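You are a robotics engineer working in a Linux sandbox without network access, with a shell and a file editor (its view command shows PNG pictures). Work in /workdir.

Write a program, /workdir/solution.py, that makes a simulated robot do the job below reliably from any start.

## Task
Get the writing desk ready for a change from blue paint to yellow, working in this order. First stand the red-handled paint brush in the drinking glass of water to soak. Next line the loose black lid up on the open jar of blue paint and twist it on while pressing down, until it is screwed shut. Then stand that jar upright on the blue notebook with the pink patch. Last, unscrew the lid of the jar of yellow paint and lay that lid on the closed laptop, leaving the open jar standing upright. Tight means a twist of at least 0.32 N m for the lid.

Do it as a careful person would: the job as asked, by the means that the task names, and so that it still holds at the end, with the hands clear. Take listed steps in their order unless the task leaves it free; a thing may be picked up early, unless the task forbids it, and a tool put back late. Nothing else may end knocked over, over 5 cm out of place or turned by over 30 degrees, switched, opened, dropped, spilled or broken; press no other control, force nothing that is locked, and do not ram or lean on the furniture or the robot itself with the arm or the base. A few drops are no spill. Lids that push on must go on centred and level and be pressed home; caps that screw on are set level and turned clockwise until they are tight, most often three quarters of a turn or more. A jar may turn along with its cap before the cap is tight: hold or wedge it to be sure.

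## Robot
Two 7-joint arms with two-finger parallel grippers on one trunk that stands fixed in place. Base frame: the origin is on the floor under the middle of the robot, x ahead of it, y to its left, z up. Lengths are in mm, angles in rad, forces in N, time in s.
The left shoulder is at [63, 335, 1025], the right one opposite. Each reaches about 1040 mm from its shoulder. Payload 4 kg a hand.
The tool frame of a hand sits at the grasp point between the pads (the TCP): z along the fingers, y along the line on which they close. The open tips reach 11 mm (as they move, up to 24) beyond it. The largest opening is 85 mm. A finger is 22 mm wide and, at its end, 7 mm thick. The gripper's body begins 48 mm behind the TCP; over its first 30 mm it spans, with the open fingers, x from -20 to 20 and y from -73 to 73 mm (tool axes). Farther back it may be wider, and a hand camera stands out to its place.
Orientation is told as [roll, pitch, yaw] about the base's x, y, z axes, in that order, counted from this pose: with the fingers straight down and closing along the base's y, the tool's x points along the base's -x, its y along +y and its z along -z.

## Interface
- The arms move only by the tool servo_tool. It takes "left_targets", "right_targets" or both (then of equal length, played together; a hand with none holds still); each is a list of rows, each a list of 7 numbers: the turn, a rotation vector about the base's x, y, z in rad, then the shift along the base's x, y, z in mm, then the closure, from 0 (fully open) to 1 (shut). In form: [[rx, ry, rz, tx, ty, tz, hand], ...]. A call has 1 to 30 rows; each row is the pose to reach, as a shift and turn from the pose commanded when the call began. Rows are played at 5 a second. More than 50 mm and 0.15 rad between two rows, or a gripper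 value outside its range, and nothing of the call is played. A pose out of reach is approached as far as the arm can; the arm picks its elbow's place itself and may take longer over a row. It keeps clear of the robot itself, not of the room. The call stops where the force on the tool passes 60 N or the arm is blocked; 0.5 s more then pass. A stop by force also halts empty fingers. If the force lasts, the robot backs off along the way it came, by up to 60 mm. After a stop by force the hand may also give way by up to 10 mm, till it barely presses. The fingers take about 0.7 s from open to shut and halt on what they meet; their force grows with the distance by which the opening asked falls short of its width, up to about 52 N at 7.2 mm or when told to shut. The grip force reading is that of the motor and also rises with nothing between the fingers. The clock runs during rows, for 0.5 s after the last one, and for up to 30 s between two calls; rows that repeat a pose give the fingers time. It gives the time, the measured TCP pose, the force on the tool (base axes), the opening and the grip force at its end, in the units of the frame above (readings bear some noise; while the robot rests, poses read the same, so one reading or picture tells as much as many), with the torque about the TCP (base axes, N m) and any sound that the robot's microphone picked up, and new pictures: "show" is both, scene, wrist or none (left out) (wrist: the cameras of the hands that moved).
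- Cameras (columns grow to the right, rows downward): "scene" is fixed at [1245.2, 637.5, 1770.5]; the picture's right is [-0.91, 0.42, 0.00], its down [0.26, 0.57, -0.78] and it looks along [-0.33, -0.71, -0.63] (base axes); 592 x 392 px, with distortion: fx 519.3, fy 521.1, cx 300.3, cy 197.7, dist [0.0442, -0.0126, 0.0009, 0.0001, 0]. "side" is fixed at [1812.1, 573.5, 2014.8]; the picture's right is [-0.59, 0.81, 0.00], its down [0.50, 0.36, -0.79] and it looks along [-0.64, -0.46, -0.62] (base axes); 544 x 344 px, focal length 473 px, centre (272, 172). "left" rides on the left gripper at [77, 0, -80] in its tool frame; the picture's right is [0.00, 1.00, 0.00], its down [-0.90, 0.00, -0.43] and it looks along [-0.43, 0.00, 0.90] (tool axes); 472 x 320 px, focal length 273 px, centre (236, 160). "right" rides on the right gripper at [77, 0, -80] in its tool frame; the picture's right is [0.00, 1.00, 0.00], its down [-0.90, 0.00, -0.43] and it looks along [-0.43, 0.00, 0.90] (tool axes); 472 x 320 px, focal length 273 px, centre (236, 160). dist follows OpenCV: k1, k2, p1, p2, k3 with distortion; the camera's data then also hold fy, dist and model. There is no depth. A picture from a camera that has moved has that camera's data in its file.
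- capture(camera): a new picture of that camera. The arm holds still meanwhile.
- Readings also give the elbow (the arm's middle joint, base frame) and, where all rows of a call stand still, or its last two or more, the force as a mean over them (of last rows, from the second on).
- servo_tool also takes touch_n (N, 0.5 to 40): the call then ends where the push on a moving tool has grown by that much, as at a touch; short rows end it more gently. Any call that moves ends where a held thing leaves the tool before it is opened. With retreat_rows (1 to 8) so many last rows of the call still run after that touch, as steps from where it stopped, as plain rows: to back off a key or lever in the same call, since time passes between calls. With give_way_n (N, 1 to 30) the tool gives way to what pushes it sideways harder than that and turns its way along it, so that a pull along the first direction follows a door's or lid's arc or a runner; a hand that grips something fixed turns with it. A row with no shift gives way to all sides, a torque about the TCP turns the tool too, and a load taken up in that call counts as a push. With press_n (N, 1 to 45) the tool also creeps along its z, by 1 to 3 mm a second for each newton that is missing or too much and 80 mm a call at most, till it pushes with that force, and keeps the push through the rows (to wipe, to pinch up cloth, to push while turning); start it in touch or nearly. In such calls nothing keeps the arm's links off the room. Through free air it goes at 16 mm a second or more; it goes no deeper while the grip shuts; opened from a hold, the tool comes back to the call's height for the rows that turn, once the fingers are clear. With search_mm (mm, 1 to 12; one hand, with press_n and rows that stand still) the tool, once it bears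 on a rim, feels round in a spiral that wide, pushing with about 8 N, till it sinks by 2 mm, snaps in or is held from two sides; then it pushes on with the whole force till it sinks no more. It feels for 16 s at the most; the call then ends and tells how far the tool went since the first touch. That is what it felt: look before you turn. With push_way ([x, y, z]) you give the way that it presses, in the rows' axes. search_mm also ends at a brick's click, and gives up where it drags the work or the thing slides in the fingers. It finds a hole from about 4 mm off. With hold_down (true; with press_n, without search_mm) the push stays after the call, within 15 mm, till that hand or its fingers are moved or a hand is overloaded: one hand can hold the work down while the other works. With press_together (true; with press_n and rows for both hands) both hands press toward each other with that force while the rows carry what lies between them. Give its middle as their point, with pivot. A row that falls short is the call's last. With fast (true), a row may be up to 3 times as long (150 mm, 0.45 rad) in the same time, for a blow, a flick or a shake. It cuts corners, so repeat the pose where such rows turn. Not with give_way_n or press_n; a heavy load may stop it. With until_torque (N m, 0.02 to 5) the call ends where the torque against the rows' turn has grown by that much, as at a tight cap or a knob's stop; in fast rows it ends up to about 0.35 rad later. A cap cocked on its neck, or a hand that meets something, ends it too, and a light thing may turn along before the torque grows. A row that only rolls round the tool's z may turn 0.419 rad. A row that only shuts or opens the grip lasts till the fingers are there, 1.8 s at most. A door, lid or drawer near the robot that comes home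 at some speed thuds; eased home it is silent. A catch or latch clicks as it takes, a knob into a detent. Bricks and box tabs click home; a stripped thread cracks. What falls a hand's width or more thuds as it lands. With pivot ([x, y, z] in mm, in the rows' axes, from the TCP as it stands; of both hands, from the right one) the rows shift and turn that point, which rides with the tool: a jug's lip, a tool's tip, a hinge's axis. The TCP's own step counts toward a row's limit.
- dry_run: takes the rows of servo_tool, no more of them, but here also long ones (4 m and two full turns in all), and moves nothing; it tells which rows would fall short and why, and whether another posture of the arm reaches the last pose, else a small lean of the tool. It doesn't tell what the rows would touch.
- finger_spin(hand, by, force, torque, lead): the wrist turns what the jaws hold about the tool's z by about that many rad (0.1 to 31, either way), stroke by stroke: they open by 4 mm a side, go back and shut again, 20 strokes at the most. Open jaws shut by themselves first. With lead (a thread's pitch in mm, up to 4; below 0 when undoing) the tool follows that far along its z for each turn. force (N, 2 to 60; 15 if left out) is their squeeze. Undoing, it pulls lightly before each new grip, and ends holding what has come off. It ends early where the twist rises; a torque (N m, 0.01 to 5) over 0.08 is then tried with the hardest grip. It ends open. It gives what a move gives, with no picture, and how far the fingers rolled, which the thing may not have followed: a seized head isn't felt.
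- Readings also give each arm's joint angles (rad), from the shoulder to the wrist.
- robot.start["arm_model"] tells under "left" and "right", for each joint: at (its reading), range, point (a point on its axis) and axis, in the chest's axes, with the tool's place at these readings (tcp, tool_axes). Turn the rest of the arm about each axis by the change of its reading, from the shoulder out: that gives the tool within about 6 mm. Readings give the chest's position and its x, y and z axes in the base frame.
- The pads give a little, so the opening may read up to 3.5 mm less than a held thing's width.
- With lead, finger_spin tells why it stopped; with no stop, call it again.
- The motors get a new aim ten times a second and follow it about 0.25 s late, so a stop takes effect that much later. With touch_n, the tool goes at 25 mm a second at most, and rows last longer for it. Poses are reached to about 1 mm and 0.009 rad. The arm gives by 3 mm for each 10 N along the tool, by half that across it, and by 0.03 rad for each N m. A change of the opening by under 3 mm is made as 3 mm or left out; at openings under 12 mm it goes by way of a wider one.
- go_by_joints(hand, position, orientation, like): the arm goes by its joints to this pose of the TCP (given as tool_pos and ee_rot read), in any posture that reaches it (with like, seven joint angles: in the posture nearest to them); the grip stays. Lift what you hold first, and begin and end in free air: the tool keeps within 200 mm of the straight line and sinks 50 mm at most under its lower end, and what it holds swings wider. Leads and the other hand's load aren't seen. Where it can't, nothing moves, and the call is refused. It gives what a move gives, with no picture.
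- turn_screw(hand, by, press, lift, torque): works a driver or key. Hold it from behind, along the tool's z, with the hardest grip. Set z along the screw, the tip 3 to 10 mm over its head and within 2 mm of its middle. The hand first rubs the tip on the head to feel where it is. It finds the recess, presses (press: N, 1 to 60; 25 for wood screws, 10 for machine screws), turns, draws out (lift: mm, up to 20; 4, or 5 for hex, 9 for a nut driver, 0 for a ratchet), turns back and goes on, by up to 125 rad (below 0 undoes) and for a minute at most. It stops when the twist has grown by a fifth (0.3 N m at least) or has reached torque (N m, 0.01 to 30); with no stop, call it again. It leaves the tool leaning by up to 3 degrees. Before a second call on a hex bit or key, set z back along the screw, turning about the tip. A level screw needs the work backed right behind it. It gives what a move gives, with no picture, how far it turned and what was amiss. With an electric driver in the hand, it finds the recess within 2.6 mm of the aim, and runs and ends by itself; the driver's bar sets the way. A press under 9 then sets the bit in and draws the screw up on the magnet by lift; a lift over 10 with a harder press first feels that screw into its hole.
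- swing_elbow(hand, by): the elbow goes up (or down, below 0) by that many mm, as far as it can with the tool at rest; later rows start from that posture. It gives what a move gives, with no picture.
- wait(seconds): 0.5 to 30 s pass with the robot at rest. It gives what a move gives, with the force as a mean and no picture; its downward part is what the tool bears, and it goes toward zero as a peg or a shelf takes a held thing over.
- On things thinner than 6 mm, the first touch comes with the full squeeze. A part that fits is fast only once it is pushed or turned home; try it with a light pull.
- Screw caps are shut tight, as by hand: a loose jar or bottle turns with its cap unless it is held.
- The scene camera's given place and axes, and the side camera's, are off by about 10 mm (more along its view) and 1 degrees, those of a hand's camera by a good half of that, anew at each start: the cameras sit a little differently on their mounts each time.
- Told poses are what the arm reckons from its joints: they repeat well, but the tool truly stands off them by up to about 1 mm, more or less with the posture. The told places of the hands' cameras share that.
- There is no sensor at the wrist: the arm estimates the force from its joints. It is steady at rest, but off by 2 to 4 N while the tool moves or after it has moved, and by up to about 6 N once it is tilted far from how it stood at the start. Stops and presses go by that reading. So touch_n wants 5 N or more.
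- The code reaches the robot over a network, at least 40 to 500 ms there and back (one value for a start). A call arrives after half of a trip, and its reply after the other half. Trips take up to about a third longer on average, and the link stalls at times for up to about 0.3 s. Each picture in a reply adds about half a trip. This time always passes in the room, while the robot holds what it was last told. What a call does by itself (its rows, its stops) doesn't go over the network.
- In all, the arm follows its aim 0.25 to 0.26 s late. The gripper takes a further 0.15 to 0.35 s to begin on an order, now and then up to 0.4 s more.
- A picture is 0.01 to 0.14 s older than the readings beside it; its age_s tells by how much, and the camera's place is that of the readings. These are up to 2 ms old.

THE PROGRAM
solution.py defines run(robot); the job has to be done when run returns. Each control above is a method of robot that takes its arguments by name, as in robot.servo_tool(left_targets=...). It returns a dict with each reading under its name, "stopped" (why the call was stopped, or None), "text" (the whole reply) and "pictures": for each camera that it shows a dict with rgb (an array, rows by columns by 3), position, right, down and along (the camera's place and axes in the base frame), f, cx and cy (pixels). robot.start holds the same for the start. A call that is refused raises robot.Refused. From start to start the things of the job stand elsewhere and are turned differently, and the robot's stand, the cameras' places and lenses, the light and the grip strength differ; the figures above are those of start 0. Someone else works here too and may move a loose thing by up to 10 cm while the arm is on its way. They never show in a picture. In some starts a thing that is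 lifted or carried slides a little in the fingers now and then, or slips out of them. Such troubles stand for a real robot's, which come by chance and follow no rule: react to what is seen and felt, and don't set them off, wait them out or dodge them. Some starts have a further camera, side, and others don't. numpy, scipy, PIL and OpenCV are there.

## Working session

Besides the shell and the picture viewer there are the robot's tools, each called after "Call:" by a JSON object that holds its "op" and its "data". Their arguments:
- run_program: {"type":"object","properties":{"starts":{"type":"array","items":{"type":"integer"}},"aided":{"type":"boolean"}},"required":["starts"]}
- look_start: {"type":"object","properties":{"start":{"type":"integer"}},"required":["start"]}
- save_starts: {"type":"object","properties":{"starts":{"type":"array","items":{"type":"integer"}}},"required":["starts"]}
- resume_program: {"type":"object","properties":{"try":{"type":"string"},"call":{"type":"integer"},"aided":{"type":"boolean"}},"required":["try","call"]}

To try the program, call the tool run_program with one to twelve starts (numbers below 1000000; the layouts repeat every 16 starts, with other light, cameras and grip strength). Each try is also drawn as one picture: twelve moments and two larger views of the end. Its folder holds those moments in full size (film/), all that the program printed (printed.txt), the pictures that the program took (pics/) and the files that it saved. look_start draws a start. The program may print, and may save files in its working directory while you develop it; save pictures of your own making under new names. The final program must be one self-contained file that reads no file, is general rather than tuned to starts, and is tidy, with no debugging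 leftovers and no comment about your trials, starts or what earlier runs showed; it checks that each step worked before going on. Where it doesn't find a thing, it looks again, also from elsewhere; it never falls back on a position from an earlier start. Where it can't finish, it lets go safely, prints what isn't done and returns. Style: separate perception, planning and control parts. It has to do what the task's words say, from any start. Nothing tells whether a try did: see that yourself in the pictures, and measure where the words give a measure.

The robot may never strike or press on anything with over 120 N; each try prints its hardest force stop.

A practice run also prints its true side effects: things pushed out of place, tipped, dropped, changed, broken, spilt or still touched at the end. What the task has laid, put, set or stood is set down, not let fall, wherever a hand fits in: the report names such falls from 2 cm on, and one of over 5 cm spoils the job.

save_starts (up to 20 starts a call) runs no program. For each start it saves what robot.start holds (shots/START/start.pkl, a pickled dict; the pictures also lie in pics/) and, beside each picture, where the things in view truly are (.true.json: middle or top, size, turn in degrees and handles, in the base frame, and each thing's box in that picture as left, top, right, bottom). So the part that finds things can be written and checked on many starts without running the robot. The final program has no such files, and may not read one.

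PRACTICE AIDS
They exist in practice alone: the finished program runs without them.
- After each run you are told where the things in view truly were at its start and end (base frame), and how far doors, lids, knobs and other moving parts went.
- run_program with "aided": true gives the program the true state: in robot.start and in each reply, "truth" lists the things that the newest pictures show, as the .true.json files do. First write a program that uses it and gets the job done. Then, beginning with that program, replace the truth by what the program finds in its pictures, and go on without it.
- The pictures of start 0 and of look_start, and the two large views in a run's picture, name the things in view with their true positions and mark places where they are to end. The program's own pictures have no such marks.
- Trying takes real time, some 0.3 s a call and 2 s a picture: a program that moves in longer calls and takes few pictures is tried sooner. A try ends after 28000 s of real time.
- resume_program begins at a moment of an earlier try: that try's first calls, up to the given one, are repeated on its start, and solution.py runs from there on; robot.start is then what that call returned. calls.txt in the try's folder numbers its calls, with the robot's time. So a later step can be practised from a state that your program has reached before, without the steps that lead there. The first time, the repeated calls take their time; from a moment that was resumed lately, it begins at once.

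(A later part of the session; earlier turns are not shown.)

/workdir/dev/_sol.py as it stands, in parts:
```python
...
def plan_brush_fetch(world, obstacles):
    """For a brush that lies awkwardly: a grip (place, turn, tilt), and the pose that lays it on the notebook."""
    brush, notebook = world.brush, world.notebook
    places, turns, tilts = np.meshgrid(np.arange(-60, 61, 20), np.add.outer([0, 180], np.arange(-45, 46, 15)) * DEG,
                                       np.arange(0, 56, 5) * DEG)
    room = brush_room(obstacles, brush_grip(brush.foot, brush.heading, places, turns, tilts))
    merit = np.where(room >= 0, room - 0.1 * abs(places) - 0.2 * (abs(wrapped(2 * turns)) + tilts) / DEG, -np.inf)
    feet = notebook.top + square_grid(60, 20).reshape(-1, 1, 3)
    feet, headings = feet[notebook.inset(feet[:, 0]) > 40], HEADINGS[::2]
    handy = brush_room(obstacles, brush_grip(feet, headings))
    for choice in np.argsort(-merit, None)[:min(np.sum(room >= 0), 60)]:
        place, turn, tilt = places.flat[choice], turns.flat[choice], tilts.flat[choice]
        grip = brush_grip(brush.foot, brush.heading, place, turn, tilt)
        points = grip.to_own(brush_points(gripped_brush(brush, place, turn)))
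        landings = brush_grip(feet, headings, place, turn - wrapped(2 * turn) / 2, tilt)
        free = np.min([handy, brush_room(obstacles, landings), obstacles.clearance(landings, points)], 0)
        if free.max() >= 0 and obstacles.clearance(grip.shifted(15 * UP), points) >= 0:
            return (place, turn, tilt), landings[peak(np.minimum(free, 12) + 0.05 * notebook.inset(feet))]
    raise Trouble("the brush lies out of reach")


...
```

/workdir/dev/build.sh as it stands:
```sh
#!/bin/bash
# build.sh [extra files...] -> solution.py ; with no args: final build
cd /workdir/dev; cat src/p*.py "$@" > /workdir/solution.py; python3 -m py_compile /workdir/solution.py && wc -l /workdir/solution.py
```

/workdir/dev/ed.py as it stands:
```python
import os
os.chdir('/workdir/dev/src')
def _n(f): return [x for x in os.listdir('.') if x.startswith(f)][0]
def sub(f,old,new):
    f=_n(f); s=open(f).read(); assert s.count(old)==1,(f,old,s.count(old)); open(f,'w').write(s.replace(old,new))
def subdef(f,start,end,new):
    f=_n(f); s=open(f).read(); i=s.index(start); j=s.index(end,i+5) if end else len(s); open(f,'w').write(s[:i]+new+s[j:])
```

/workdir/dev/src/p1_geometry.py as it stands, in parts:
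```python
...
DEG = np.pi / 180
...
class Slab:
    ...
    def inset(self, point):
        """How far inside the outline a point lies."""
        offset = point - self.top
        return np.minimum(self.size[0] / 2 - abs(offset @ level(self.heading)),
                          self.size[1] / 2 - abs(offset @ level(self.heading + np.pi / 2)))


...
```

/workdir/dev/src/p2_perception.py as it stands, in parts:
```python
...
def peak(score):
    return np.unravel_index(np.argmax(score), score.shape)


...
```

```bash
cd /workdir/dev; python3 - <<'E'
from ed import *
sub('p3','''            return (place, turn, tilt), landings[peak(np.minimum(free, 12) + 0.05 * notebook.inset(feet))]
''','''            ease = np.minimum(free, 12) + 0.05 * notebook.inset(feet) - 0.04 * abs(landings.heading / DEG + 20)
            return (place, turn, tilt), landings[peak(np.where(free >= 0, ease, -np.inf))]
''')
E
./build.sh trace.py
```

```text
1688 /workdir/solution.py
```

Call:
{"op": "run_program", "data": {"starts": [7,15,0], "aided": true}}

```text
start 7: the program ran to its end; ended at 116 s after 55 calls; force stops 0; side effects: none; picture: runs/017_start7/film.png
truly, at the start (base frame, mm): paint brush middle [469.0, -532.0, 776.0], turned -135.0 degrees; water glass top [717.0, -436.0, 770.0], turned -21.0 degrees; paint jar middle [653.0, -311.0, 795.0], turned -152.0 degrees; notebook middle [541.0, -541.0, 766.0], turned 138.0 degrees; paint jar middle [785.0, -234.0, 795.0], turned 135.0 degrees; laptop middle [996.0, -317.0, 766.0], turned 53.0 degrees; desk lamp arm middle [621.0, -737.0, 1034.0], turned to -0.3 degrees (shut -10.0, open 80.0); desk lamp head middle [683.0, -682.0, 1223.0], turned to 0.0 degrees (shut -50.0, open 10.0); desk lamp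 switch middle [598.0, -670.0, 795.0], turned to -0.0 degrees (shut 0.0, open 50.0); potted snake plant middle [375.0, -847.0, 895.0], turned 135.0 degrees; charm drawing middle [568.0, -878.0, 1009.0], turned 171.0 degrees; charm drawing middle [567.0, -878.0, 1145.0], turned 171.0 degrees; desk lamp middle [617.0, -695.0, 789.0], turned 135.0 degrees; lid middle [615.0, -389.0, 769.0], turned 135.0 degrees; lid middle [786.0, -234.0, 826.0], turned 135.0 degrees; drinking glass middle [717.0, -435.0, 823.0], turned -21.0 degrees
truly, at the end (base frame, mm): paint brush middle [738.0, -456.0, 878.0], turned -120.0 degrees; water glass top [717.0, -436.0, 770.0], turned -21.0 degrees; paint jar middle [653.0, -311.0, 795.0], turned -152.0 degrees; notebook middle [541.0, -541.0, 766.0], turned 138.0 degrees; paint jar middle [785.0, -234.0, 795.0], turned 135.0 degrees; laptop middle [996.0, -317.0, 766.0], turned 53.0 degrees; binder clip middle [878.0, -593.0, 1135.0], turned 135.0 degrees; binder clip jaw middle [875.0, -590.0, 1139.0], turned to -0.0 degrees (shut 0.0, open 30.0); binder clip jaw middle [852.0, -613.0, 1139.0], turned to -0.0 degrees (shut 0.0, open 30.0); drinking glass middle [717.0, -435.0, 823.0], turned -21.0 degrees; brush pen middle [926.0, -578.0, 995.0], turned -135.0 degrees; pin box middle [1004.0, -467.0, 1168.0], turned -135.0 degrees; binder clip middle [878.0, -593.0, 1260.0], turned 135.0 degrees; binder clip middle [855.0, -616.0, 1260.0], turned 135.0 degrees; lid middle [786.0, -234.0, 826.0], turned 135.0 degrees; reminder note middle [997.0, -558.0, 977.0], turned -135.0 degrees
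truly, parts that move: desk lamp arm turns from -10 (shut) to 80 (open) degrees: -0.3 at the start, -0.3 to -0.3 on the way, -0.3 at the end; desk lamp head turns from -50 (shut) to 10 (open) degrees: 0 at the start, 0 to 0 on the way, 0 at the end; desk lamp switch turns from 0 (shut) to 50 (open) degrees: -0 at the start, -0 to -0 on the way, -0 at the end; binder clip jaw turns from 0 (shut) to 30 (open) degrees: -0 at the start, -0 to -0 on the way, -0 at the end; binder clip jaw turns from 0 (shut) to 30 (open) degrees: -0 at the start, -0 to -0 on the way, -0 at the end; binder clip jaw turns from 0 (shut) to 30 (open) degrees: -0 at the start, -0 to -0 on the way, -0 at the end; laptop lid turns from 0 (shut) to 105 (open) degrees: -0 at the start, -0 to -0 on the way, -0 at the end
Stopping: the right hand fell 8 mm short.
Not done: screw the lid onto the blue jar; stand the blue jar on the notebook; lay the yellow jar's lid on the laptop.

start 15: the program ran to its end; ended at 660 s after 293 calls; force stops 0; side effects: none; picture: runs/017_start15/film.png
truly, at the start (base frame, mm): paint brush middle [504.0, -497.0, 776.0], turned -135.0 degrees; water glass top [830.0, -445.0, 770.0], turned -127.0 degrees; paint jar middle [752.0, -317.0, 795.0], turned -34.0 degrees; notebook middle [576.0, -506.0, 766.0], turned 138.0 degrees; paint jar middle [821.0, -198.0, 795.0], turned 135.0 degrees; laptop middle [1061.0, -293.0, 766.0], turned -135.0 degrees; desk lamp arm middle [657.0, -702.0, 1034.0], turned to -0.3 degrees (shut -10.0, open 80.0); desk lamp switch middle [633.0, -634.0, 795.0], turned to -0.0 degrees (shut 0.0, open 50.0); potted snake plant middle [410.0, -812.0, 895.0], turned 135.0 degrees; desk lamp middle [653.0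, -660.0, 789.0], turned 135.0 degrees; charm drawing middle [603.0, -843.0, 1009.0], turned 171.0 degrees; stone middle [340.0, -778.0, 807.0], turned 171.0 degrees; desk lamp head middle [719.0, -646.0, 1223.0], turned to 0.0 degrees (shut -50.0, open 10.0); charm drawing middle [602.0, -843.0, 1145.0], turned 171.0 degrees; lid middle [651.0, -353.0, 769.0], turned 135.0 degrees; desk tray middle [721.0, -644.0, 783.0], turned 135.0 degrees
truly, at the end (base frame, mm): paint brush middle [853.0, -464.0, 878.0], turned -118.0 degrees; water glass top [830.0, -445.0, 770.0], turned -127.0 degrees; paint jar middle [583.0, -482.0, 806.0], turned -6.0 degrees; notebook middle [576.0, -506.0, 766.0], turned 138.0 degrees; paint jar middle [808.0, -192.0, 795.0], turned -119.0 degrees; laptop middle [1061.0, -293.0, 766.0], turned -135.0 degrees; pin box middle [1039.0, -431.0, 1168.0], turned -135.0 degrees; sticker pack middle [1117.0, -354.0, 1178.0], turned -135.0 degrees; lid middle [956.0, -334.0, 784.0], turned -12.0 degrees; woven desk mat middle [969.0, -241.0, 761.0], its own corners [[1349.0, -122.0, 761.0], [1094.0, 138.0, 761.0], [593.0, -350.0, 761.0], [848.0, -610.0, 761.0]], 100% lying open; bead box middle [1110.0, -361.0, 1294.0], turned -135.0 degrees; postcard pack middle [1029.0, -442.0, 1297.0], turned -135.0 degrees; greeting note middle [1124.0, -431.0, 960.0], turned -135.0 degrees; binder clip jaw middle [910.0, -555.0, 1139.0], turned to -0.0 degrees (shut 0.0, open 30.0); binder clip middle [913.0, -558.0, 1135.0], turned 135.0 degrees; drinking glass middle [830.0, -445.0, 823.0], turned -127.0 degrees
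truly, parts that move: desk lamp arm turns from -10 (shut) to 80 (open) degrees: -0.3 at the start, -0.3 to -0.3 on the way, -0.3 at the end; desk lamp switch turns from 0 (shut) to 50 (open) degrees: -0 at the start, -0 to -0 on the way, -0 at the end; desk lamp head turns from -50 (shut) to 10 (open) degrees: 0 at the start, 0 to 0.3 on the way, 0.3 at the end; binder clip jaw turns from 0 (shut) to 30 (open) degrees: -0 at the start, -0 to -0 on the way, -0 at the end; binder clip jaw turns from 0 (shut) to 30 (open) degrees: -0 at the start, -0 to -0 on the way, -0 at the end; binder clip jaw turns from 0 (shut) to 30 (open) degrees: -0 at the start, -0 to -0 on the way, -0 at the end; binder clip jaw turns from 0 (shut) to 30 (open) degrees: -0 at the start, -0 to -0 on the way, -0 at the end; binder clip jaw turns from 0 (shut) to 30 (open) degrees: -0 at the start, -0 to -0 on the way, -0 at the end
While trying to lay the yellow jar's lid on the laptop: the right hand felt nothing where it expected to.
All steps are done.

start 0: the program ran to its end; ended at 183 s after 78 calls; force stops 0; side effects: none; picture: runs/017_start0/film.png
truly, at the start (base frame, mm): paint brush middle [469.0, -532.0, 776.0], turned -135.0 degrees; water glass top [742.0, -366.0, 770.0], turned 94.0 degrees; paint jar middle [815.0, -496.0, 795.0], turned -139.0 degrees; notebook middle [541.0, -541.0, 766.0], turned 138.0 degrees; paint jar middle [785.0, -234.0, 795.0], turned 135.0 degrees; laptop middle [1088.0, -288.0, 766.0], turned 46.0 degrees; desk lamp arm middle [621.0, -737.0, 1034.0], turned to -0.3 degrees (shut -10.0, open 80.0); desk lamp head middle [683.0, -682.0, 1223.0], turned to 0.0 degrees (shut -50.0, open 10.0); lid middle [616.0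, -389.0, 769.0], turned 134.0 degrees; lid middle [786.0, -234.0, 826.0], turned 135.0 degrees; desk lamp switch middle [598.0, -670.0, 795.0], turned to -0.0 degrees (shut 0.0, open 50.0); potted snake plant middle [375.0, -847.0, 895.0], turned 135.0 degrees; charm drawing middle [567.0, -878.0, 1145.0], turned 171.0 degrees; desk lamp middle [617.0, -695.0, 789.0], turned 135.0 degrees; charm drawing middle [568.0, -878.0, 1009.0], turned 171.0 degrees; drinking glass middle [742.0, -366.0, 823.0], turned 94.0 degrees
truly, at the end (base frame, mm): paint brush middle [760.0, -390.0, 878.0], turned -138.0 degrees; water glass top [742.0, -366.0, 770.0], turned 94.0 degrees; paint jar middle [654.0, -336.0, 795.0], turned -109.0 degrees; notebook middle [541.0, -541.0, 766.0], turned 138.0 degrees; paint jar middle [785.0, -234.0, 795.0], turned 135.0 degrees; laptop middle [1088.0, -288.0, 766.0], turned 46.0 degrees; drinking glass middle [742.0, -366.0, 823.0], turned 94.0 degrees; lid middle [786.0, -234.0, 826.0], turned 135.0 degrees; lid middle [616.0, -389.0, 769.0], turned 134.0 degrees; brush pen middle [926.0, -578.0, 995.0], turned -135.0 degrees; woven desk mat middle [934.0, -276.0, 761.0], its own corners [[1313.0, -157.0, 761.0], [1058.0, 103.0, 761.0], [558.0, -386.0, 761.0], [812.0, -645.0, 761.0]], 100% lying open; reminder note middle [997.0, -558.0, 977.0], turned -135.0 degrees; binder clip jaw middle [875.0, -590.0, 1139.0], turned to -0.0 degrees (shut 0.0, open 30.0); binder clip jaw middle [852.0, -613.0, 1139.0], turned to -0.0 degrees (shut 0.0, open 30.0); pin box middle [1004.0, -467.0, 1168.0], turned -135.0 degrees; greeting note middle [1089.0, -466.0, 960.0], turned -135.0 degrees
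truly, parts that move: desk lamp arm turns from -10 (shut) to 80 (open) degrees: -0.3 at the start, -0.3 to -0.3 on the way, -0.3 at the end; desk lamp head turns from -50 (shut) to 10 (open) degrees: 0 at the start, 0 to 0 on the way, 0 at the end; desk lamp switch turns from 0 (shut) to 50 (open) degrees: -0 at the start, -0 to -0 on the way, -0 at the end; binder clip jaw turns from 0 (shut) to 30 (open) degrees: -0 at the start, -0 to -0 on the way, -0 at the end; binder clip jaw turns from 0 (shut) to 30 (open) degrees: -0 at the start, -0 to -0 on the way, -0 at the end; binder clip jaw turns from 0 (shut) to 30 (open) degrees: -0 at the start, -0 to -0 on the way, -0 at the end; binder clip jaw turns from 0 (shut) to 30 (open) degrees: -0 at the start, -0 to -0 on the way, -0 at the end; binder clip jaw turns from 0 (shut) to 30 (open) degrees: -0 at the start, -0 to -0 on the way, -0 at the end
While trying to stand the brush in the glass: the right hand fell 90 mm short.
Stopping: the right hand fell 90 mm short.
The hands are not clear: the right hand fell 90 mm short.
Not done: screw the lid onto the blue jar; stand the blue jar on the notebook; lay the yellow jar's lid on the laptop.
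```

```bash
cd /workdir; ls dev dev/src runs | head -100; wc -l dev/src/*
```

```text
dev:
X.pkl
_sol.py
build.sh
cases.py
common.py
ds.py
e1.py
e2.py
e3.py
e4.py
e5.py
e6.py
e7.py
ed.py
explib.py
he.py
ik.py
lay.py
lib.py
old_cases.pkl
ov.py
sh.py
src
t1.py
t2.py
t3.py
t4.py
t5.py
t6.py
t7.py
t8.py
t9.py
tr.sh
trace.py
x1.py
x2.py

dev/src:
p1_geometry.py
p2_perception.py
p3_planning.py
p4_control.py
p5_skills.py
p6_job.py

runs:
002_start0
003_start0
004_start5
005_start7
006_start7
007_start7
008_start0
009_start9
010_start112
010_start131
010_start150
010_start167
010_start186
010_start204
010_start221
010_start239
011_start9
012_start0
012_start5
013_start0
014_start15
014_start7
015_start15
015_start7
016_start0
016_start15
016_start7
017_start0
017_start15
017_start7
  232 dev/src/p1_geometry.py
  424 dev/src/p2_perception.py
  436 dev/src/p3_planning.py
  135 dev/src/p4_control.py
  267 dev/src/p5_skills.py
  140 dev/src/p6_job.py
 1634 total
```

```bash
cd /workdir; cat dev/src/p1_geometry* dev/src/p4_control*
```

```text
"""Change a writing desk over from blue paint to yellow.

The right hand fetches, sets down and twists; the left hand steadies a jar near the desk's
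front edge and lends its camera. The parts below are: geometry, perception, planning, control
and the job itself. Lengths are in mm and angles in rad, in the robot's base frame.
"""
import copy
import itertools
from dataclasses import dataclass, replace
from functools import cached_property, lru_cache

import cv2
import numpy as np
from scipy import ndimage, optimize, sparse
from scipy.sparse.csgraph import dijkstra
from scipy.spatial.transform import Rotation

# ======================================================================================
# Geometry: sizes of the things, poses and the desk's frame
# ======================================================================================

DEG = np.pi / 180
UP = np.array([0.0, 0.0, 1.0])

DESK_Z, MAT_Z, NOTEBOOK_Z, LAPTOP_Z = 760.0, 761.0, 772.0, 778.0  # heights of the tops
NOTEBOOK_SIZE, LAPTOP_SIZE = (200.0, 170.0), (310.0, 220.0)
LID_RADIUS, LID_HEIGHT, THREAD_PITCH = 25.5, 14.3, 4.0
JAR_RADIUS, JAR_HEIGHT, CAPPED_HEIGHT = 30.0, 68.0, 72.0
GLASS_RADIUS, GLASS_HEIGHT, GLASS_FLOOR = 42.0, 125.0, 9.0
BRUSH_LENGTH, BRUSH_RADIUS = 240.0, 4.2
FULL_OPENING = 85.0


class Trouble(Exception):
    """A step did not go as planned and has to be looked at afresh."""


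def unit(vector):
    return vector / np.linalg.norm(vector, axis=-1, keepdims=True)


def length(vector):
    return np.linalg.norm(vector, axis=-1)


def level(heading):
    """The horizontal unit vector(s) of the given heading(s)."""
    heading = np.asarray(heading, float)
    return np.stack([np.cos(heading), np.sin(heading), np.zeros_like(heading)], -1)


def heading_of(vector):
    return np.arctan2(vector[..., 1], vector[..., 0])


def wrapped(angle):
    return (angle + np.pi) % (2 * np.pi) - np.pi


def at_height(point, z):
    point = np.array(point, float)
    point[..., 2] = z
    return point


def apart(a, b):
    """Horizontal distance."""
    return length((a - b)[..., :2])


class Frame:
    """One frame, or an array of them: origin p and axes R (as columns)."""

    def __init__(self, p, R):
        self.p, self.R = np.asarray(p, float), R

    def to_base(self, points):
        return points @ np.swapaxes(self.R, -1, -2) + (self.p[..., None, :] if self.p.ndim > 1 else self.p)

    def to_own(self, points):
        return (points - self.p) @ self.R


class Pose(Frame):
    """Tool poses: the camera's side faces a heading, and the fingers tilt from straight down toward it."""

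    def __init__(self, p, heading, tilt=0.0):
        shape = np.broadcast_shapes(np.shape(p)[:-1], np.shape(heading), np.shape(tilt))
        self.heading, self.tilt = np.broadcast_to(heading, shape), np.broadcast_to(tilt, shape)
        ahead, cos, sin = level(self.heading), np.cos(self.tilt)[..., None], np.sin(self.tilt)[..., None]
        x, z = cos * ahead + sin * UP, sin * ahead - cos * UP
        super().__init__(np.broadcast_to(p, shape + (3,)), np.stack([x, np.cross(z, x), z], -1))

    def __getitem__(self, index):
        return Pose(self.p[index], self.heading[index], self.tilt[index])

    def shifted(self, shift):
        return Pose(self.p + shift, self.heading, self.tilt)

    def backed(self, distance):
        """Drawn back along the fingers."""
        return self.shifted(-np.asarray(distance)[..., None] * self.R[..., 2])

    def turned(self, angle, pivot):
        """Turned about the vertical through the pivot."""
        arm = self.p - pivot
        swung = length(arm[..., :2])[..., None] * level(heading_of(arm) + angle)
        return Pose(pivot + swung + arm * UP, self.heading + angle, self.tilt)


def sampled(route, step, turn):
    """Poses along the straight legs of a route, without its first one."""
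    knots = [np.r_[pose.p, pose.heading, pose.tilt] for pose in route]
    legs = []
    for a, b in zip(knots, knots[1:]):
        count = int(np.ceil(max(length((b - a)[:3]) / step, length((b - a)[3:]) / turn, 0.5)))
        legs.append(np.linspace(a, b, count + 1)[1:])
    knots = np.concatenate(legs)
    return Pose(knots[:, :3], knots[:, 3], knots[:, 4])


@dataclass
class Desk:
    """The desk's frame: from its front corner at the window, along the front edge and in depth."""
    corner: np.ndarray
    inward: float  # heading from the front edge to the wall

    @property
    def along(self):
        return level(self.inward + np.pi / 2)

    def point(self, along, deep, z=MAT_Z):
        along, deep = np.asarray(along, float)[..., None], np.asarray(deep, float)[..., None]
        return at_height(self.corner + along * self.along + deep * level(self.inward), z)

    def coordinates(self, point):
        return (point - self.corner) @ self.along, (point - self.corner) @ level(self.inward)

    def grid(self, along, deep, step, z=MAT_Z):
        return self.point(*np.meshgrid(np.arange(*along, step), np.arange(*deep, step), indexing="ij"), z)


@dataclass
class Slab:
    """A flat rectangular thing: the middle of its top, the heading of its long side, its size."""
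    top: np.ndarray
    heading: float
    size: tuple

    def inset(self, point):
        """How far inside the outline a point lies."""
        offset = point - self.top
        return np.minimum(self.size[0] / 2 - abs(offset @ level(self.heading)),
                          self.size[1] / 2 - abs(offset @ level(self.heading + np.pi / 2)))


@dataclass
class Brush:
    tip: np.ndarray  # the end of the bristles
    end: np.ndarray  # the end of the handle

    @property
    def axis(self):
        return unit(self.end - self.tip)

    @property
    def heading(self):
        return heading_of(self.axis)

    @property
    def foot(self):
        """The point under the middle of a brush that lies."""
        return self.at(BRUSH_LENGTH / 2) - BRUSH_RADIUS * UP

    @property
    def standing(self):
        return self.axis[2] > 0.5

    def at(self, distances):
        """Points so far from the tip."""
        return self.tip + np.asarray(distances, float)[..., None] * self.axis

    def mapped(self, change):
        """The same brush in other coordinates."""
        return Brush(*change(np.array([self.tip, self.end])))


@dataclass
class World:
    """Where things were last seen. Round things are given by the middle of their foot."""
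    desk: Desk = None
    notebook: Slab = None
    laptop: Slab = None
    brush: Brush = None
    glass: np.ndarray = None
    blue_jar: np.ndarray = None
    yellow_jar: np.ndarray = None
    lid: np.ndarray = None  # the lid that lies loose
    capped: frozenset = frozenset()  # the names of the jars that have a lid on

    def surface(self, point):
        """The height of what a thing rests on at this place."""
        z = np.full(np.shape(point)[:-1], MAT_Z)
        for slab in (self.notebook, self.laptop):
            if slab is not None:
                z = np.where(slab.inset(point) > 0, slab.top[2], z)
        return z


FINGER_BOXES = 7  # so many of a hand's boxes, from the first, are fingers and palm
WRIST_BOXES = np.array([[(-40, -40, -200), (40, 40, -95)], [(-50, -50, -370), (50, 50, -200)]], float)


def tip_reach(opening):
    """How far the finger tips stand beyond the tool's point at this opening."""
    return np.sqrt(57.0 ** 2 - (opening / 2 - 4.9) ** 2) - 32.5


def hand_boxes(opening):
    """The hand's outline as boxes (low corner, high corner) in the tool's frame, fingers first."""
    tip, half, knuckle = tip_reach(opening), opening / 2, 58.0 + 0.22 * opening
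    fingers = [((-11, half, tip - 10), (11, half + 7, tip)),
               ((-11, half, tip - 41), (11, half + 13, tip - 10)),
               ((-17, min(half, 30), -100), (17, knuckle, tip - 41))]
    mirrored = [((a[0], -b[1], a[2]), (b[0], -a[1], b[2])) for a, b in fingers]
    body = [((-20, -30, -95), (20, 30, -48)),  # palm
            ((-62, -18, -132), (-36, 18, -80)),  # connector
            ((66, -17, -125), (102, 17, -86)),  # camera
            ((38, -6, -135), (66, 6, -108)),  # its stalk
            ((38, -46, -200), (88, 46, -138))]  # wrist module
    return np.array(fingers + mirrored + body, float)



# ======================================================================================
# Control: moving, gripping, feeling and looking
# ======================================================================================

FINGERS_DOWN = np.diag([-1.0, 1.0, -1.0])  # the tool's axes at zero roll, pitch and yaw
MOST_ROWS = 30
FAST, SLOW, CREEP = 35.0, 12.0, 1.5  # mm a row


class Rig:
    """The robot with its two arms and its latest readings."""

    def __init__(self, robot):
        self.robot, self.readings = robot, dict(robot.start)
        self.left, self.right = Arm(self, "left", 135 * DEG), Arm(self, "right", -30 * DEG)

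    def call(self, control, **arguments):
        try:
            reply = getattr(self.robot, control)(**arguments)
        except self.robot.Refused as refusal:
            raise Trouble(f"{control} was refused: {refusal}") from refusal
        self.readings.update(reply)
        return reply

    def other(self, arm):
        return self.right if arm is self.left else self.left

    def view(self, arm, picture):
        """A picture of this arm's camera, without what the hands hide."""
        other = self.other(arm)
        boxes = corners_of(hand_boxes(arm.opening)[:FINGER_BOXES])
        others = corners_of(np.r_[hand_boxes(other.opening), WRIST_BOXES])
        return View(picture, [*arm.pose.to_base(boxes), *other.pose.to_base(others)], arm.calibration)


class Arm:
    def __init__(self, rig, side, middle_heading):
        self.rig, self.side, self.middle_heading = rig, side, middle_heading
        self.closure, self.calibration = 0.0, None

    def read(self, name):
        return np.array(self.rig.readings[f"{self.side}_{name}"], float)

    @property
    def opening(self):
        return float(self.read("grip_width"))

    @property
    def frame(self):
        return Frame(self.read("tool_pos"), Rotation.from_euler("xyz", self.read("ee_rot")).as_matrix() @ FINGERS_DOWN)

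    @property
    def pose(self):
        frame = self.frame
        heading = self.middle_heading + wrapped(heading_of(frame.R[:, 1]) + np.pi / 2 - self.middle_heading)
        return Pose(frame.p, heading, np.arctan2(frame.R[2, 0], -frame.R[2, 2]))

    def look(self):
        return self.rig.view(self, self.rig.call("capture", camera=self.side)["pictures"][self.side])

    def rows(self, poses):
        here = self.frame
        turns = Rotation.from_matrix(poses.R @ here.R.T).as_rotvec()
        return np.c_[turns, poses.p - here.p, np.full(len(turns), self.closure)].tolist()

    def play(self, rows, **options):
        """Gives the reason for which the rows were stopped, or None."""
        return self.rig.call("servo_tool", **{f"{self.side}_targets": rows}, **options)["stopped"]

    def follow(self, route, step, turn=0.12, **options):
        """Go along the waypoints. Gives the reason of a stop, or None."""
        poses = sampled([self.pose, *route], step, turn)
        for first in range(0, len(poses.p), MOST_ROWS):
            stop = self.play(self.rows(poses[first:first + MOST_ROWS]), **options)
            if stop:
                return stop
        return None

    def move(self, *route, step=SLOW, within=4.0):
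        """Go along the waypoints and end within so many mm of the last one."""
        goal = route[-1]
        for waypoints in (route, [goal], [goal]):
            stop = self.follow(waypoints, step)
            if stop:
                raise Trouble(f"the {self.side} hand was {stop}")
            miss = max(length(self.frame.p - goal.p), 60 * length(self.frame.R - goal.R).max())
            if miss < within:
                return
        if miss > 4.0:
            raise Trouble(f"the {self.side} hand fell {miss:.0f} mm short")

    def jump(self, pose, like):
        """Go by joints, into the posture nearest to the given angles."""
        angles = Rotation.from_matrix(pose.R @ FINGERS_DOWN).as_euler("xyz")
        self.rig.call("go_by_joints", hand=self.side, position=pose.p.tolist(), orientation=angles.tolist(), like=like)
        self.move(pose)

    def open_to(self, opening):
        self.closure = 1 - opening / FULL_OPENING
        self.play([[0.0] * 6 + [self.closure]] * 2)

    def grasp(self, width, tolerance=3.5):
        """Shut the fingers on something of this width."""
        self.open_to(0.0)
        if abs(self.opening - width) > tolerance:
            raise Trouble(f"the {self.side} hand grips {self.opening:.0f} mm instead of {width:.0f}")

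    @property
    def holding(self):
        return self.closure == 1 and self.opening > 2.5

    def creep(self, rise, force=6.0):
        """Go slowly up or down. Tells whether something stopped the hand on the way."""
        held = self.holding
        stop = self.follow([self.pose.shifted(rise * UP)], CREEP, touch_n=force)
        if held and not self.holding:
            raise Trouble(f"the {self.side} hand lost what it held")
        return stop is not None

    def touch_down(self, height):
        """Go down until the hand bears on something. Gives how far over the expected height that is."""
        above = np.inf
        while self.creep(min(height - 7 - self.pose.p[2], -4)):
            before, above = above, self.pose.p[2] - height
            if above < 3 or before - above < 1:
                return above
        raise Trouble(f"the {self.side} hand felt nothing where it expected to")

    def twist(self, axis, angle, step, **options):
        """Turn about the vertical through a point, following a thread. Tells whether it was stopped."""
        turns = np.linspace(0, angle, 1 + min(MOST_ROWS, int(np.ceil(abs(angle) / step))))[1:]
        poses = self.pose.turned(turns, axis).shifted(THREAD_PITCH * turns[:, None] / (2 * np.pi) * UP)
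        return self.play(self.rows(poses), **options) is not None
```

```bash
cd /workdir; cat dev/src/p5*
```

```text
HUB = np.array([430.0, -370.0, 1080.0])  # where the right hand is free to turn
RIGHT_POSTURE = [0.2, 0.1, 0.4, 1.6, -0.1, 1.4, -0.3]  # at the hub, with the wrist unwound
LEFT_POSTURE = [0.8, 1.0, 0.3, 1.8, 0.0, -1.0, 2.5]  # with the elbow inward, high over the chair
VANTAGES = (  # the place looked at (along, deep), the hand's heading and tilt, the camera's distance
    [(130, 100, -10, 25, 400), (170, 170, -40, 48, 430), (350, 170, -45, 45, 420), (370, 200, 40, 25, 400), (520, 170, 10, 35, 410),
     (720, 220, 15, 52, 480)],
    [(110, 60, 30, 20, 420), (300, 250, 5, 40, 440), (430, 80, -30, 25, 410), (560, 260, -15, 55, 500),
     (660, 110, 45, 42, 440)])
TIGHT, SNUG = 0.7, 0.45  # N m; the lid is turned until it stands the first, well over the 0.32 asked


@dataclass
class Load:
    """What the right hand carries: its name, its outline in the tool's frame, and where it was taken."""
    name: str
    points: np.ndarray
    origin: Pose


class Hands:
    """What the two hands can do together, and what they know of the desk."""

    def __init__(self, robot):
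        self.rig = Rig(robot)
        self.left, self.right = self.rig.left, self.rig.right
        self.world, self.load = World(), None
        self.overview = None  # what the parked left hand saw as the last survey began

    def obstacles(self, arm, *without):
        other = self.rig.other(arm)
        return Obstacles(self.world, without, (other.pose, other.opening))

    def travel(self, arm, goal, *without, within=4.0):
        points = hand_points(round(arm.opening))
        if arm is self.right and self.load:
            points, without = np.r_[points, self.load.points], (*without, self.load.name)
        arm.move(*plan_travel(arm.side, arm.pose, goal, self.obstacles(arm, *without), points), step=FAST, within=within)

    def get_ready(self):
        """Find the desk, bring both arms into their postures and calibrate the left camera."""
        views = [self.rig.view(arm, self.rig.robot.start["pictures"][arm.side]) for arm in (self.left, self.right)]
        for heading in (-180, -105, -30):
            self.right.move(Pose(HUB, heading * DEG), step=FAST)
            if self.world.desk is None:
                views.append(self.right.look())
                self.world.desk = find_desk(views)
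        if self.world.desk is None:
            raise Trouble("the desk is not to be seen")
        park, views = parking_pose(self.world.desk), []
        self.left.jump(park, LEFT_POSTURE)
        for along, rise, turn, tilt in ((-90, 30, 25, 10), (0, 70, 5, 20), (70, 20, -10, 5), (0, 0, 0, 0)):
            self.left.move(Pose(park.p + along * self.world.desk.along + rise * UP, park.heading + turn * DEG,
                                park.tilt + tilt * DEG), step=FAST)
            views.append(self.left.look())
        self.left.calibration = calibrate(views, self.left.frame)

    def stand_back(self):
        """Bring both hands away from the desk, and their arms into their usual postures."""
        hub, park = Pose(HUB, -30 * DEG), parking_pose(self.world.desk)
        self.travel(self.right, hub)
        joints = self.right.read("joint angles")
        if abs(joints[4]) > 1.5 or joints[5] < 0:
            self.right.jump(hub, RIGHT_POSTURE)
        if length(self.left.pose.p - park.p) > 30:
            self.travel(self.left, park)
            self.left.jump(park, LEFT_POSTURE)

    def survey(self, wanted):
        """Look the desk over, from further places if one of the wanted things does not show."""
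        self.right.open_to(FULL_OPENING)
        self.stand_back()
        self.overview, views = self.left.look(), []
        for vantages in VANTAGES:
            for along, deep, heading, tilt, distance in vantages:
                self.travel(self.right, looking_pose(self.world.desk.point(along, deep), heading * DEG, tilt * DEG, distance))
                views.append(self.right.look())
            if self.right.calibration is None:
                self.right.calibration = calibrate(views, self.right.frame)
                views = [View(view.picture, view.blockers, self.right.calibration) for view in views]
                self.world.desk = find_desk(views) or self.world.desk
            world = find_things(views, self.world)
            missing = [name for name in wanted(world) if getattr(world, name) is None]
            if not missing:
                self.world = world
                return
        raise Trouble("there is no sign of the " + " and the ".join(missing).replace("_", " "))

    def look_again(self, name, radius=8.0):
        """Make sure that a round thing is still in its place, and measure that from nearby."""
        foot = find_again([self.right.look()], self.world, name, radius)
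        if foot is None:
            raise Trouble(f"the {name.replace('_', ' ')} is no longer where it was")
        shift = foot - getattr(self.world, name)
        setattr(self.world, name, foot)
        return shift

    def take(self, name, handle, grip):
        """Take hold of a round thing with the right hand."""
        self.right.open_to(handle.opening)
        self.travel(self.right, grip.backed(STANDOFF))
        grip = grip.shifted(self.look_again(name))
        self.right.move(grip.backed(STANDOFF - 15), grip, within=1.5)
        self.right.grasp(handle.width)
        self.load = Load(name, grip.to_own(outline_of(name, getattr(self.world, name))), grip)

    def release(self, opening):
        """Open the right hand and draw it back."""
        self.right.open_to(opening)
        self.load = None
        self.right.move(self.right.pose.backed(STANDOFF))

    def plan_carry(self, name, cost_of):
        return plan_carry(self.world, name, cost_of, self.obstacles(self.right, name), self.load and self.right.pose)

    def carry(self, name, cost_of):
        """Set a round thing down at a place that cost_of rates well. Tells whether there was one."""
        carry = self.plan_carry(name, cost_of)
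        if carry is None:
            return False
        height = carry.grip.p[2] + carry.foot[2] - getattr(self.world, name)[2]
        if not self.load:
            self.take(name, carry.handle, carry.grip)
        self.right.move(self.right.pose.shifted((carry.route[0].p[2] - self.right.pose.p[2]) * UP), *carry.route[1:],
                        carry.route[-1].shifted((height + 16 - carry.route[-1].p[2]) * UP))
        self.right.touch_down(height)
        setattr(self.world, name, carry.foot)
        self.release(carry.handle.opening)
        return True

    def hold_jar(self, name, station):
        """Steady a jar with the left hand, under the eye of the right one, and measure where it then is."""
        self.left.open_to(JAR_OPENING)
        self.travel(self.left, station.hold.backed(STANDOFF))
        self.right.open_to(LID_OPENING)
        self.travel(self.right, neck_grip(getattr(self.world, name), np.mean(station.sweep), station.tilt).backed(STANDOFF))
        hold = station.hold.shifted(self.look_again(name))
        self.left.move(hold.backed(STANDOFF - 15), hold, within=2.0)
        self.left.grasp(JAR_HANDLES[0].width)
        self.look_again(name)

    def free_jar(self):
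        """Open the left hand and draw it back, if it is at a jar."""
        if self.left.closure == 1:
            self.left.open_to(JAR_OPENING)
        if self.left.pose.p[2] < MAT_Z + 60 and self.world.desk.coordinates(self.left.pose.p)[1] > 10:
            self.left.move(self.left.pose.backed(STANDOFF))

    def seat_lid(self, jar):
        """Set the held lid on a jar so that it sinks over the neck."""
        pose = self.right.pose
        seated = neck_grip(jar, pose.heading, pose.tilt).shifted(3 * UP)
        for aside in (np.zeros(3), *3 * level(pose.heading + np.arange(4) * np.pi / 2)):
            self.right.move(seated.shifted(aside + 16 * UP), within=1.5)
            if self.right.touch_down(seated.p[2]) > 3:
                self.right.play([[0.0] * 6 + [1.0]] * 2, press_n=10, search_mm=6)
            if self.right.holding and self.right.pose.p[2] < seated.p[2] + 3:
                return
            self.right.move(self.right.pose.shifted(10 * UP))
        raise Trouble("the lid does not sink onto the jar's neck")

    def regrip_lid(self, jar, heading, tilt, rise):
        """Take the lid on a jar anew, at another heading."""
        self.right.open_to(REGRIP_OPENING)
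        self.right.follow([self.right.pose.shifted(5 * UP)], SLOW)
        self.right.move(*neck_grip(jar, np.linspace(self.right.pose.heading, heading, 7)[1:], tilt).shifted(rise * UP),
                        within=2.0)
        self.right.grasp(LID_HANDLE.width)

    def screw_on(self, jar, station):
        """Press the seated lid down and turn it clockwise until it is tight. Gives the angle turned."""
        turned, snug = 0.0, False
        while turned < 3 * np.pi:
            start = self.right.pose.heading
            angle, step, torque = (max(station.sweep[0] - start, -0.6), 0.025, TIGHT) if snug else (station.sweep[0] - start, 0.08, SNUG)
            stopped = self.right.twist(jar, angle, step, press_n=10, push_way=(-UP).tolist(), until_torque=torque)
            turned += start - self.right.pose.heading
            if not self.right.holding:
                raise Trouble("the lid has left the fingers")
            if stopped and snug:
                return turned
            snug = stopped
            self.regrip_lid(jar, station.sweep[1], station.tilt, 1.0)
        raise Trouble("the lid turns without getting tight")

    def unscrew(self, jar, station):
        """Turn the lid counterclockwise until a light pull lifts it off."""
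        self.travel(self.right, neck_grip(jar, station.sweep[0], station.tilt).backed(STANDOFF))
        self.right.move(neck_grip(jar, station.sweep[0], station.tilt), within=1.5)
        self.right.grasp(LID_HANDLE.width)
        turned = 0.0
        while turned < 5 * np.pi:
            start = self.right.pose.heading
            self.right.twist(jar, station.sweep[1] - start, 0.08)
            turned += max(self.right.pose.heading - start, 0.2)
            grip = self.right.pose
            if turned > 1.7 * np.pi and not self.right.creep(18, force=8):
                self.world.lid = lid_on(jar) + (self.right.pose.p[2] - grip.p[2] + 3) * UP
                self.load = Load("lid", self.right.pose.to_own(outline_of("lid", self.world.lid)), grip)
                return
            self.regrip_lid(jar, station.sweep[0], station.tilt, min(3.0, THREAD_PITCH * turned / (2 * np.pi)))
        raise Trouble("the lid does not come off")

    def take_brush(self, place=BRUSH_GRIP, turn=0.0, tilt=0.0):
        """Pick the lying brush up. Gives it in the tool's frame."""
        brush = self.world.brush
        self.right.open_to(BRUSH_OPENING)
        self.travel(self.right, brush_grip(brush.foot, brush.heading, place, turn, tilt).backed(STANDOFF))
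        brush = find_brush_again([self.right.look()], brush)
        if brush is None:
            raise Trouble("the brush is no longer where it was")
        grip = brush_grip(brush.foot, brush.heading, place, turn, tilt)
        self.right.move(grip.backed(STANDOFF - 15), grip.backed(12), within=2.0)
        self.right.move(grip, step=4.0, within=2.0)
        self.right.grasp(7.0, 4.5)
        self.world.brush = gripped_brush(brush, place, turn)
        held = self.world.brush.mapped(grip.to_own)
        self.load = Load("brush", brush_points(held), grip)
        self.right.move(grip.shifted(40 * UP))
        return held

    def fetch_brush(self):
        """Lay a brush that has come to lie awkwardly back on the notebook."""
        how, landing = plan_brush_fetch(self.world, self.obstacles(self.right, "brush"))
        self.take_brush(*how)
        self.travel(self.right, landing.shifted(25 * UP))
        self.right.touch_down(landing.p[2])
        self.release(BRUSH_OPENING)

    def watch_glass(self):
        """Make sure with the left camera that the glass has stayed in place since the survey."""
        view = self.left.look()
        if glass_change(self.overview, view, self.world.glass) > 0.12:
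            raise Trouble("the glass is no longer where it was")
        return view

    def stand_brush(self, lean, held):
        """Let the held brush down into the glass, and let go of it there."""
        glass = self.world.glass
        self.travel(self.right, soaking_pose(glass, max(lean, -15 * DEG), held).shifted(BRUSH_HOVER * UP))
        held = find_held_brush(self.watch_glass(), self.right.frame, held)
        if held is None:
            raise Trouble("the brush is not to be seen in the hand")
        goal = soaking_pose(glass, lean, held)
        self.right.move(goal.shifted(BRUSH_HOVER * UP))
        try:
            if self.right.follow([goal], 5.0, touch_n=7) and self.right.pose.p[2] > goal.p[2] + 15:
                raise Trouble("the brush does not go into the glass")
            self.watch_glass()
        except Trouble:
            self.right.move(goal.shifted(BRUSH_HOVER * UP))
            raise
        self.world.brush = held.mapped(self.right.frame.to_base)
        self.release(BRUSH_OPENING)

    def let_go(self):
        """Put back what the right hand carries and draw both hands clear."""
        if self.load and self.right.holding:
            origin = self.load.origin
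            if apart(self.right.pose.p, origin.p) > 8:
                self.travel(self.right, origin.shifted(30 * UP))
            self.right.touch_down(origin.p[2])
        if self.right.pose.p[2] < MAT_Z + 200:
            self.release(min(FULL_OPENING, self.right.opening + 16) if self.right.holding else max(self.right.opening, 20))
        self.load = None
        self.free_jar()
```

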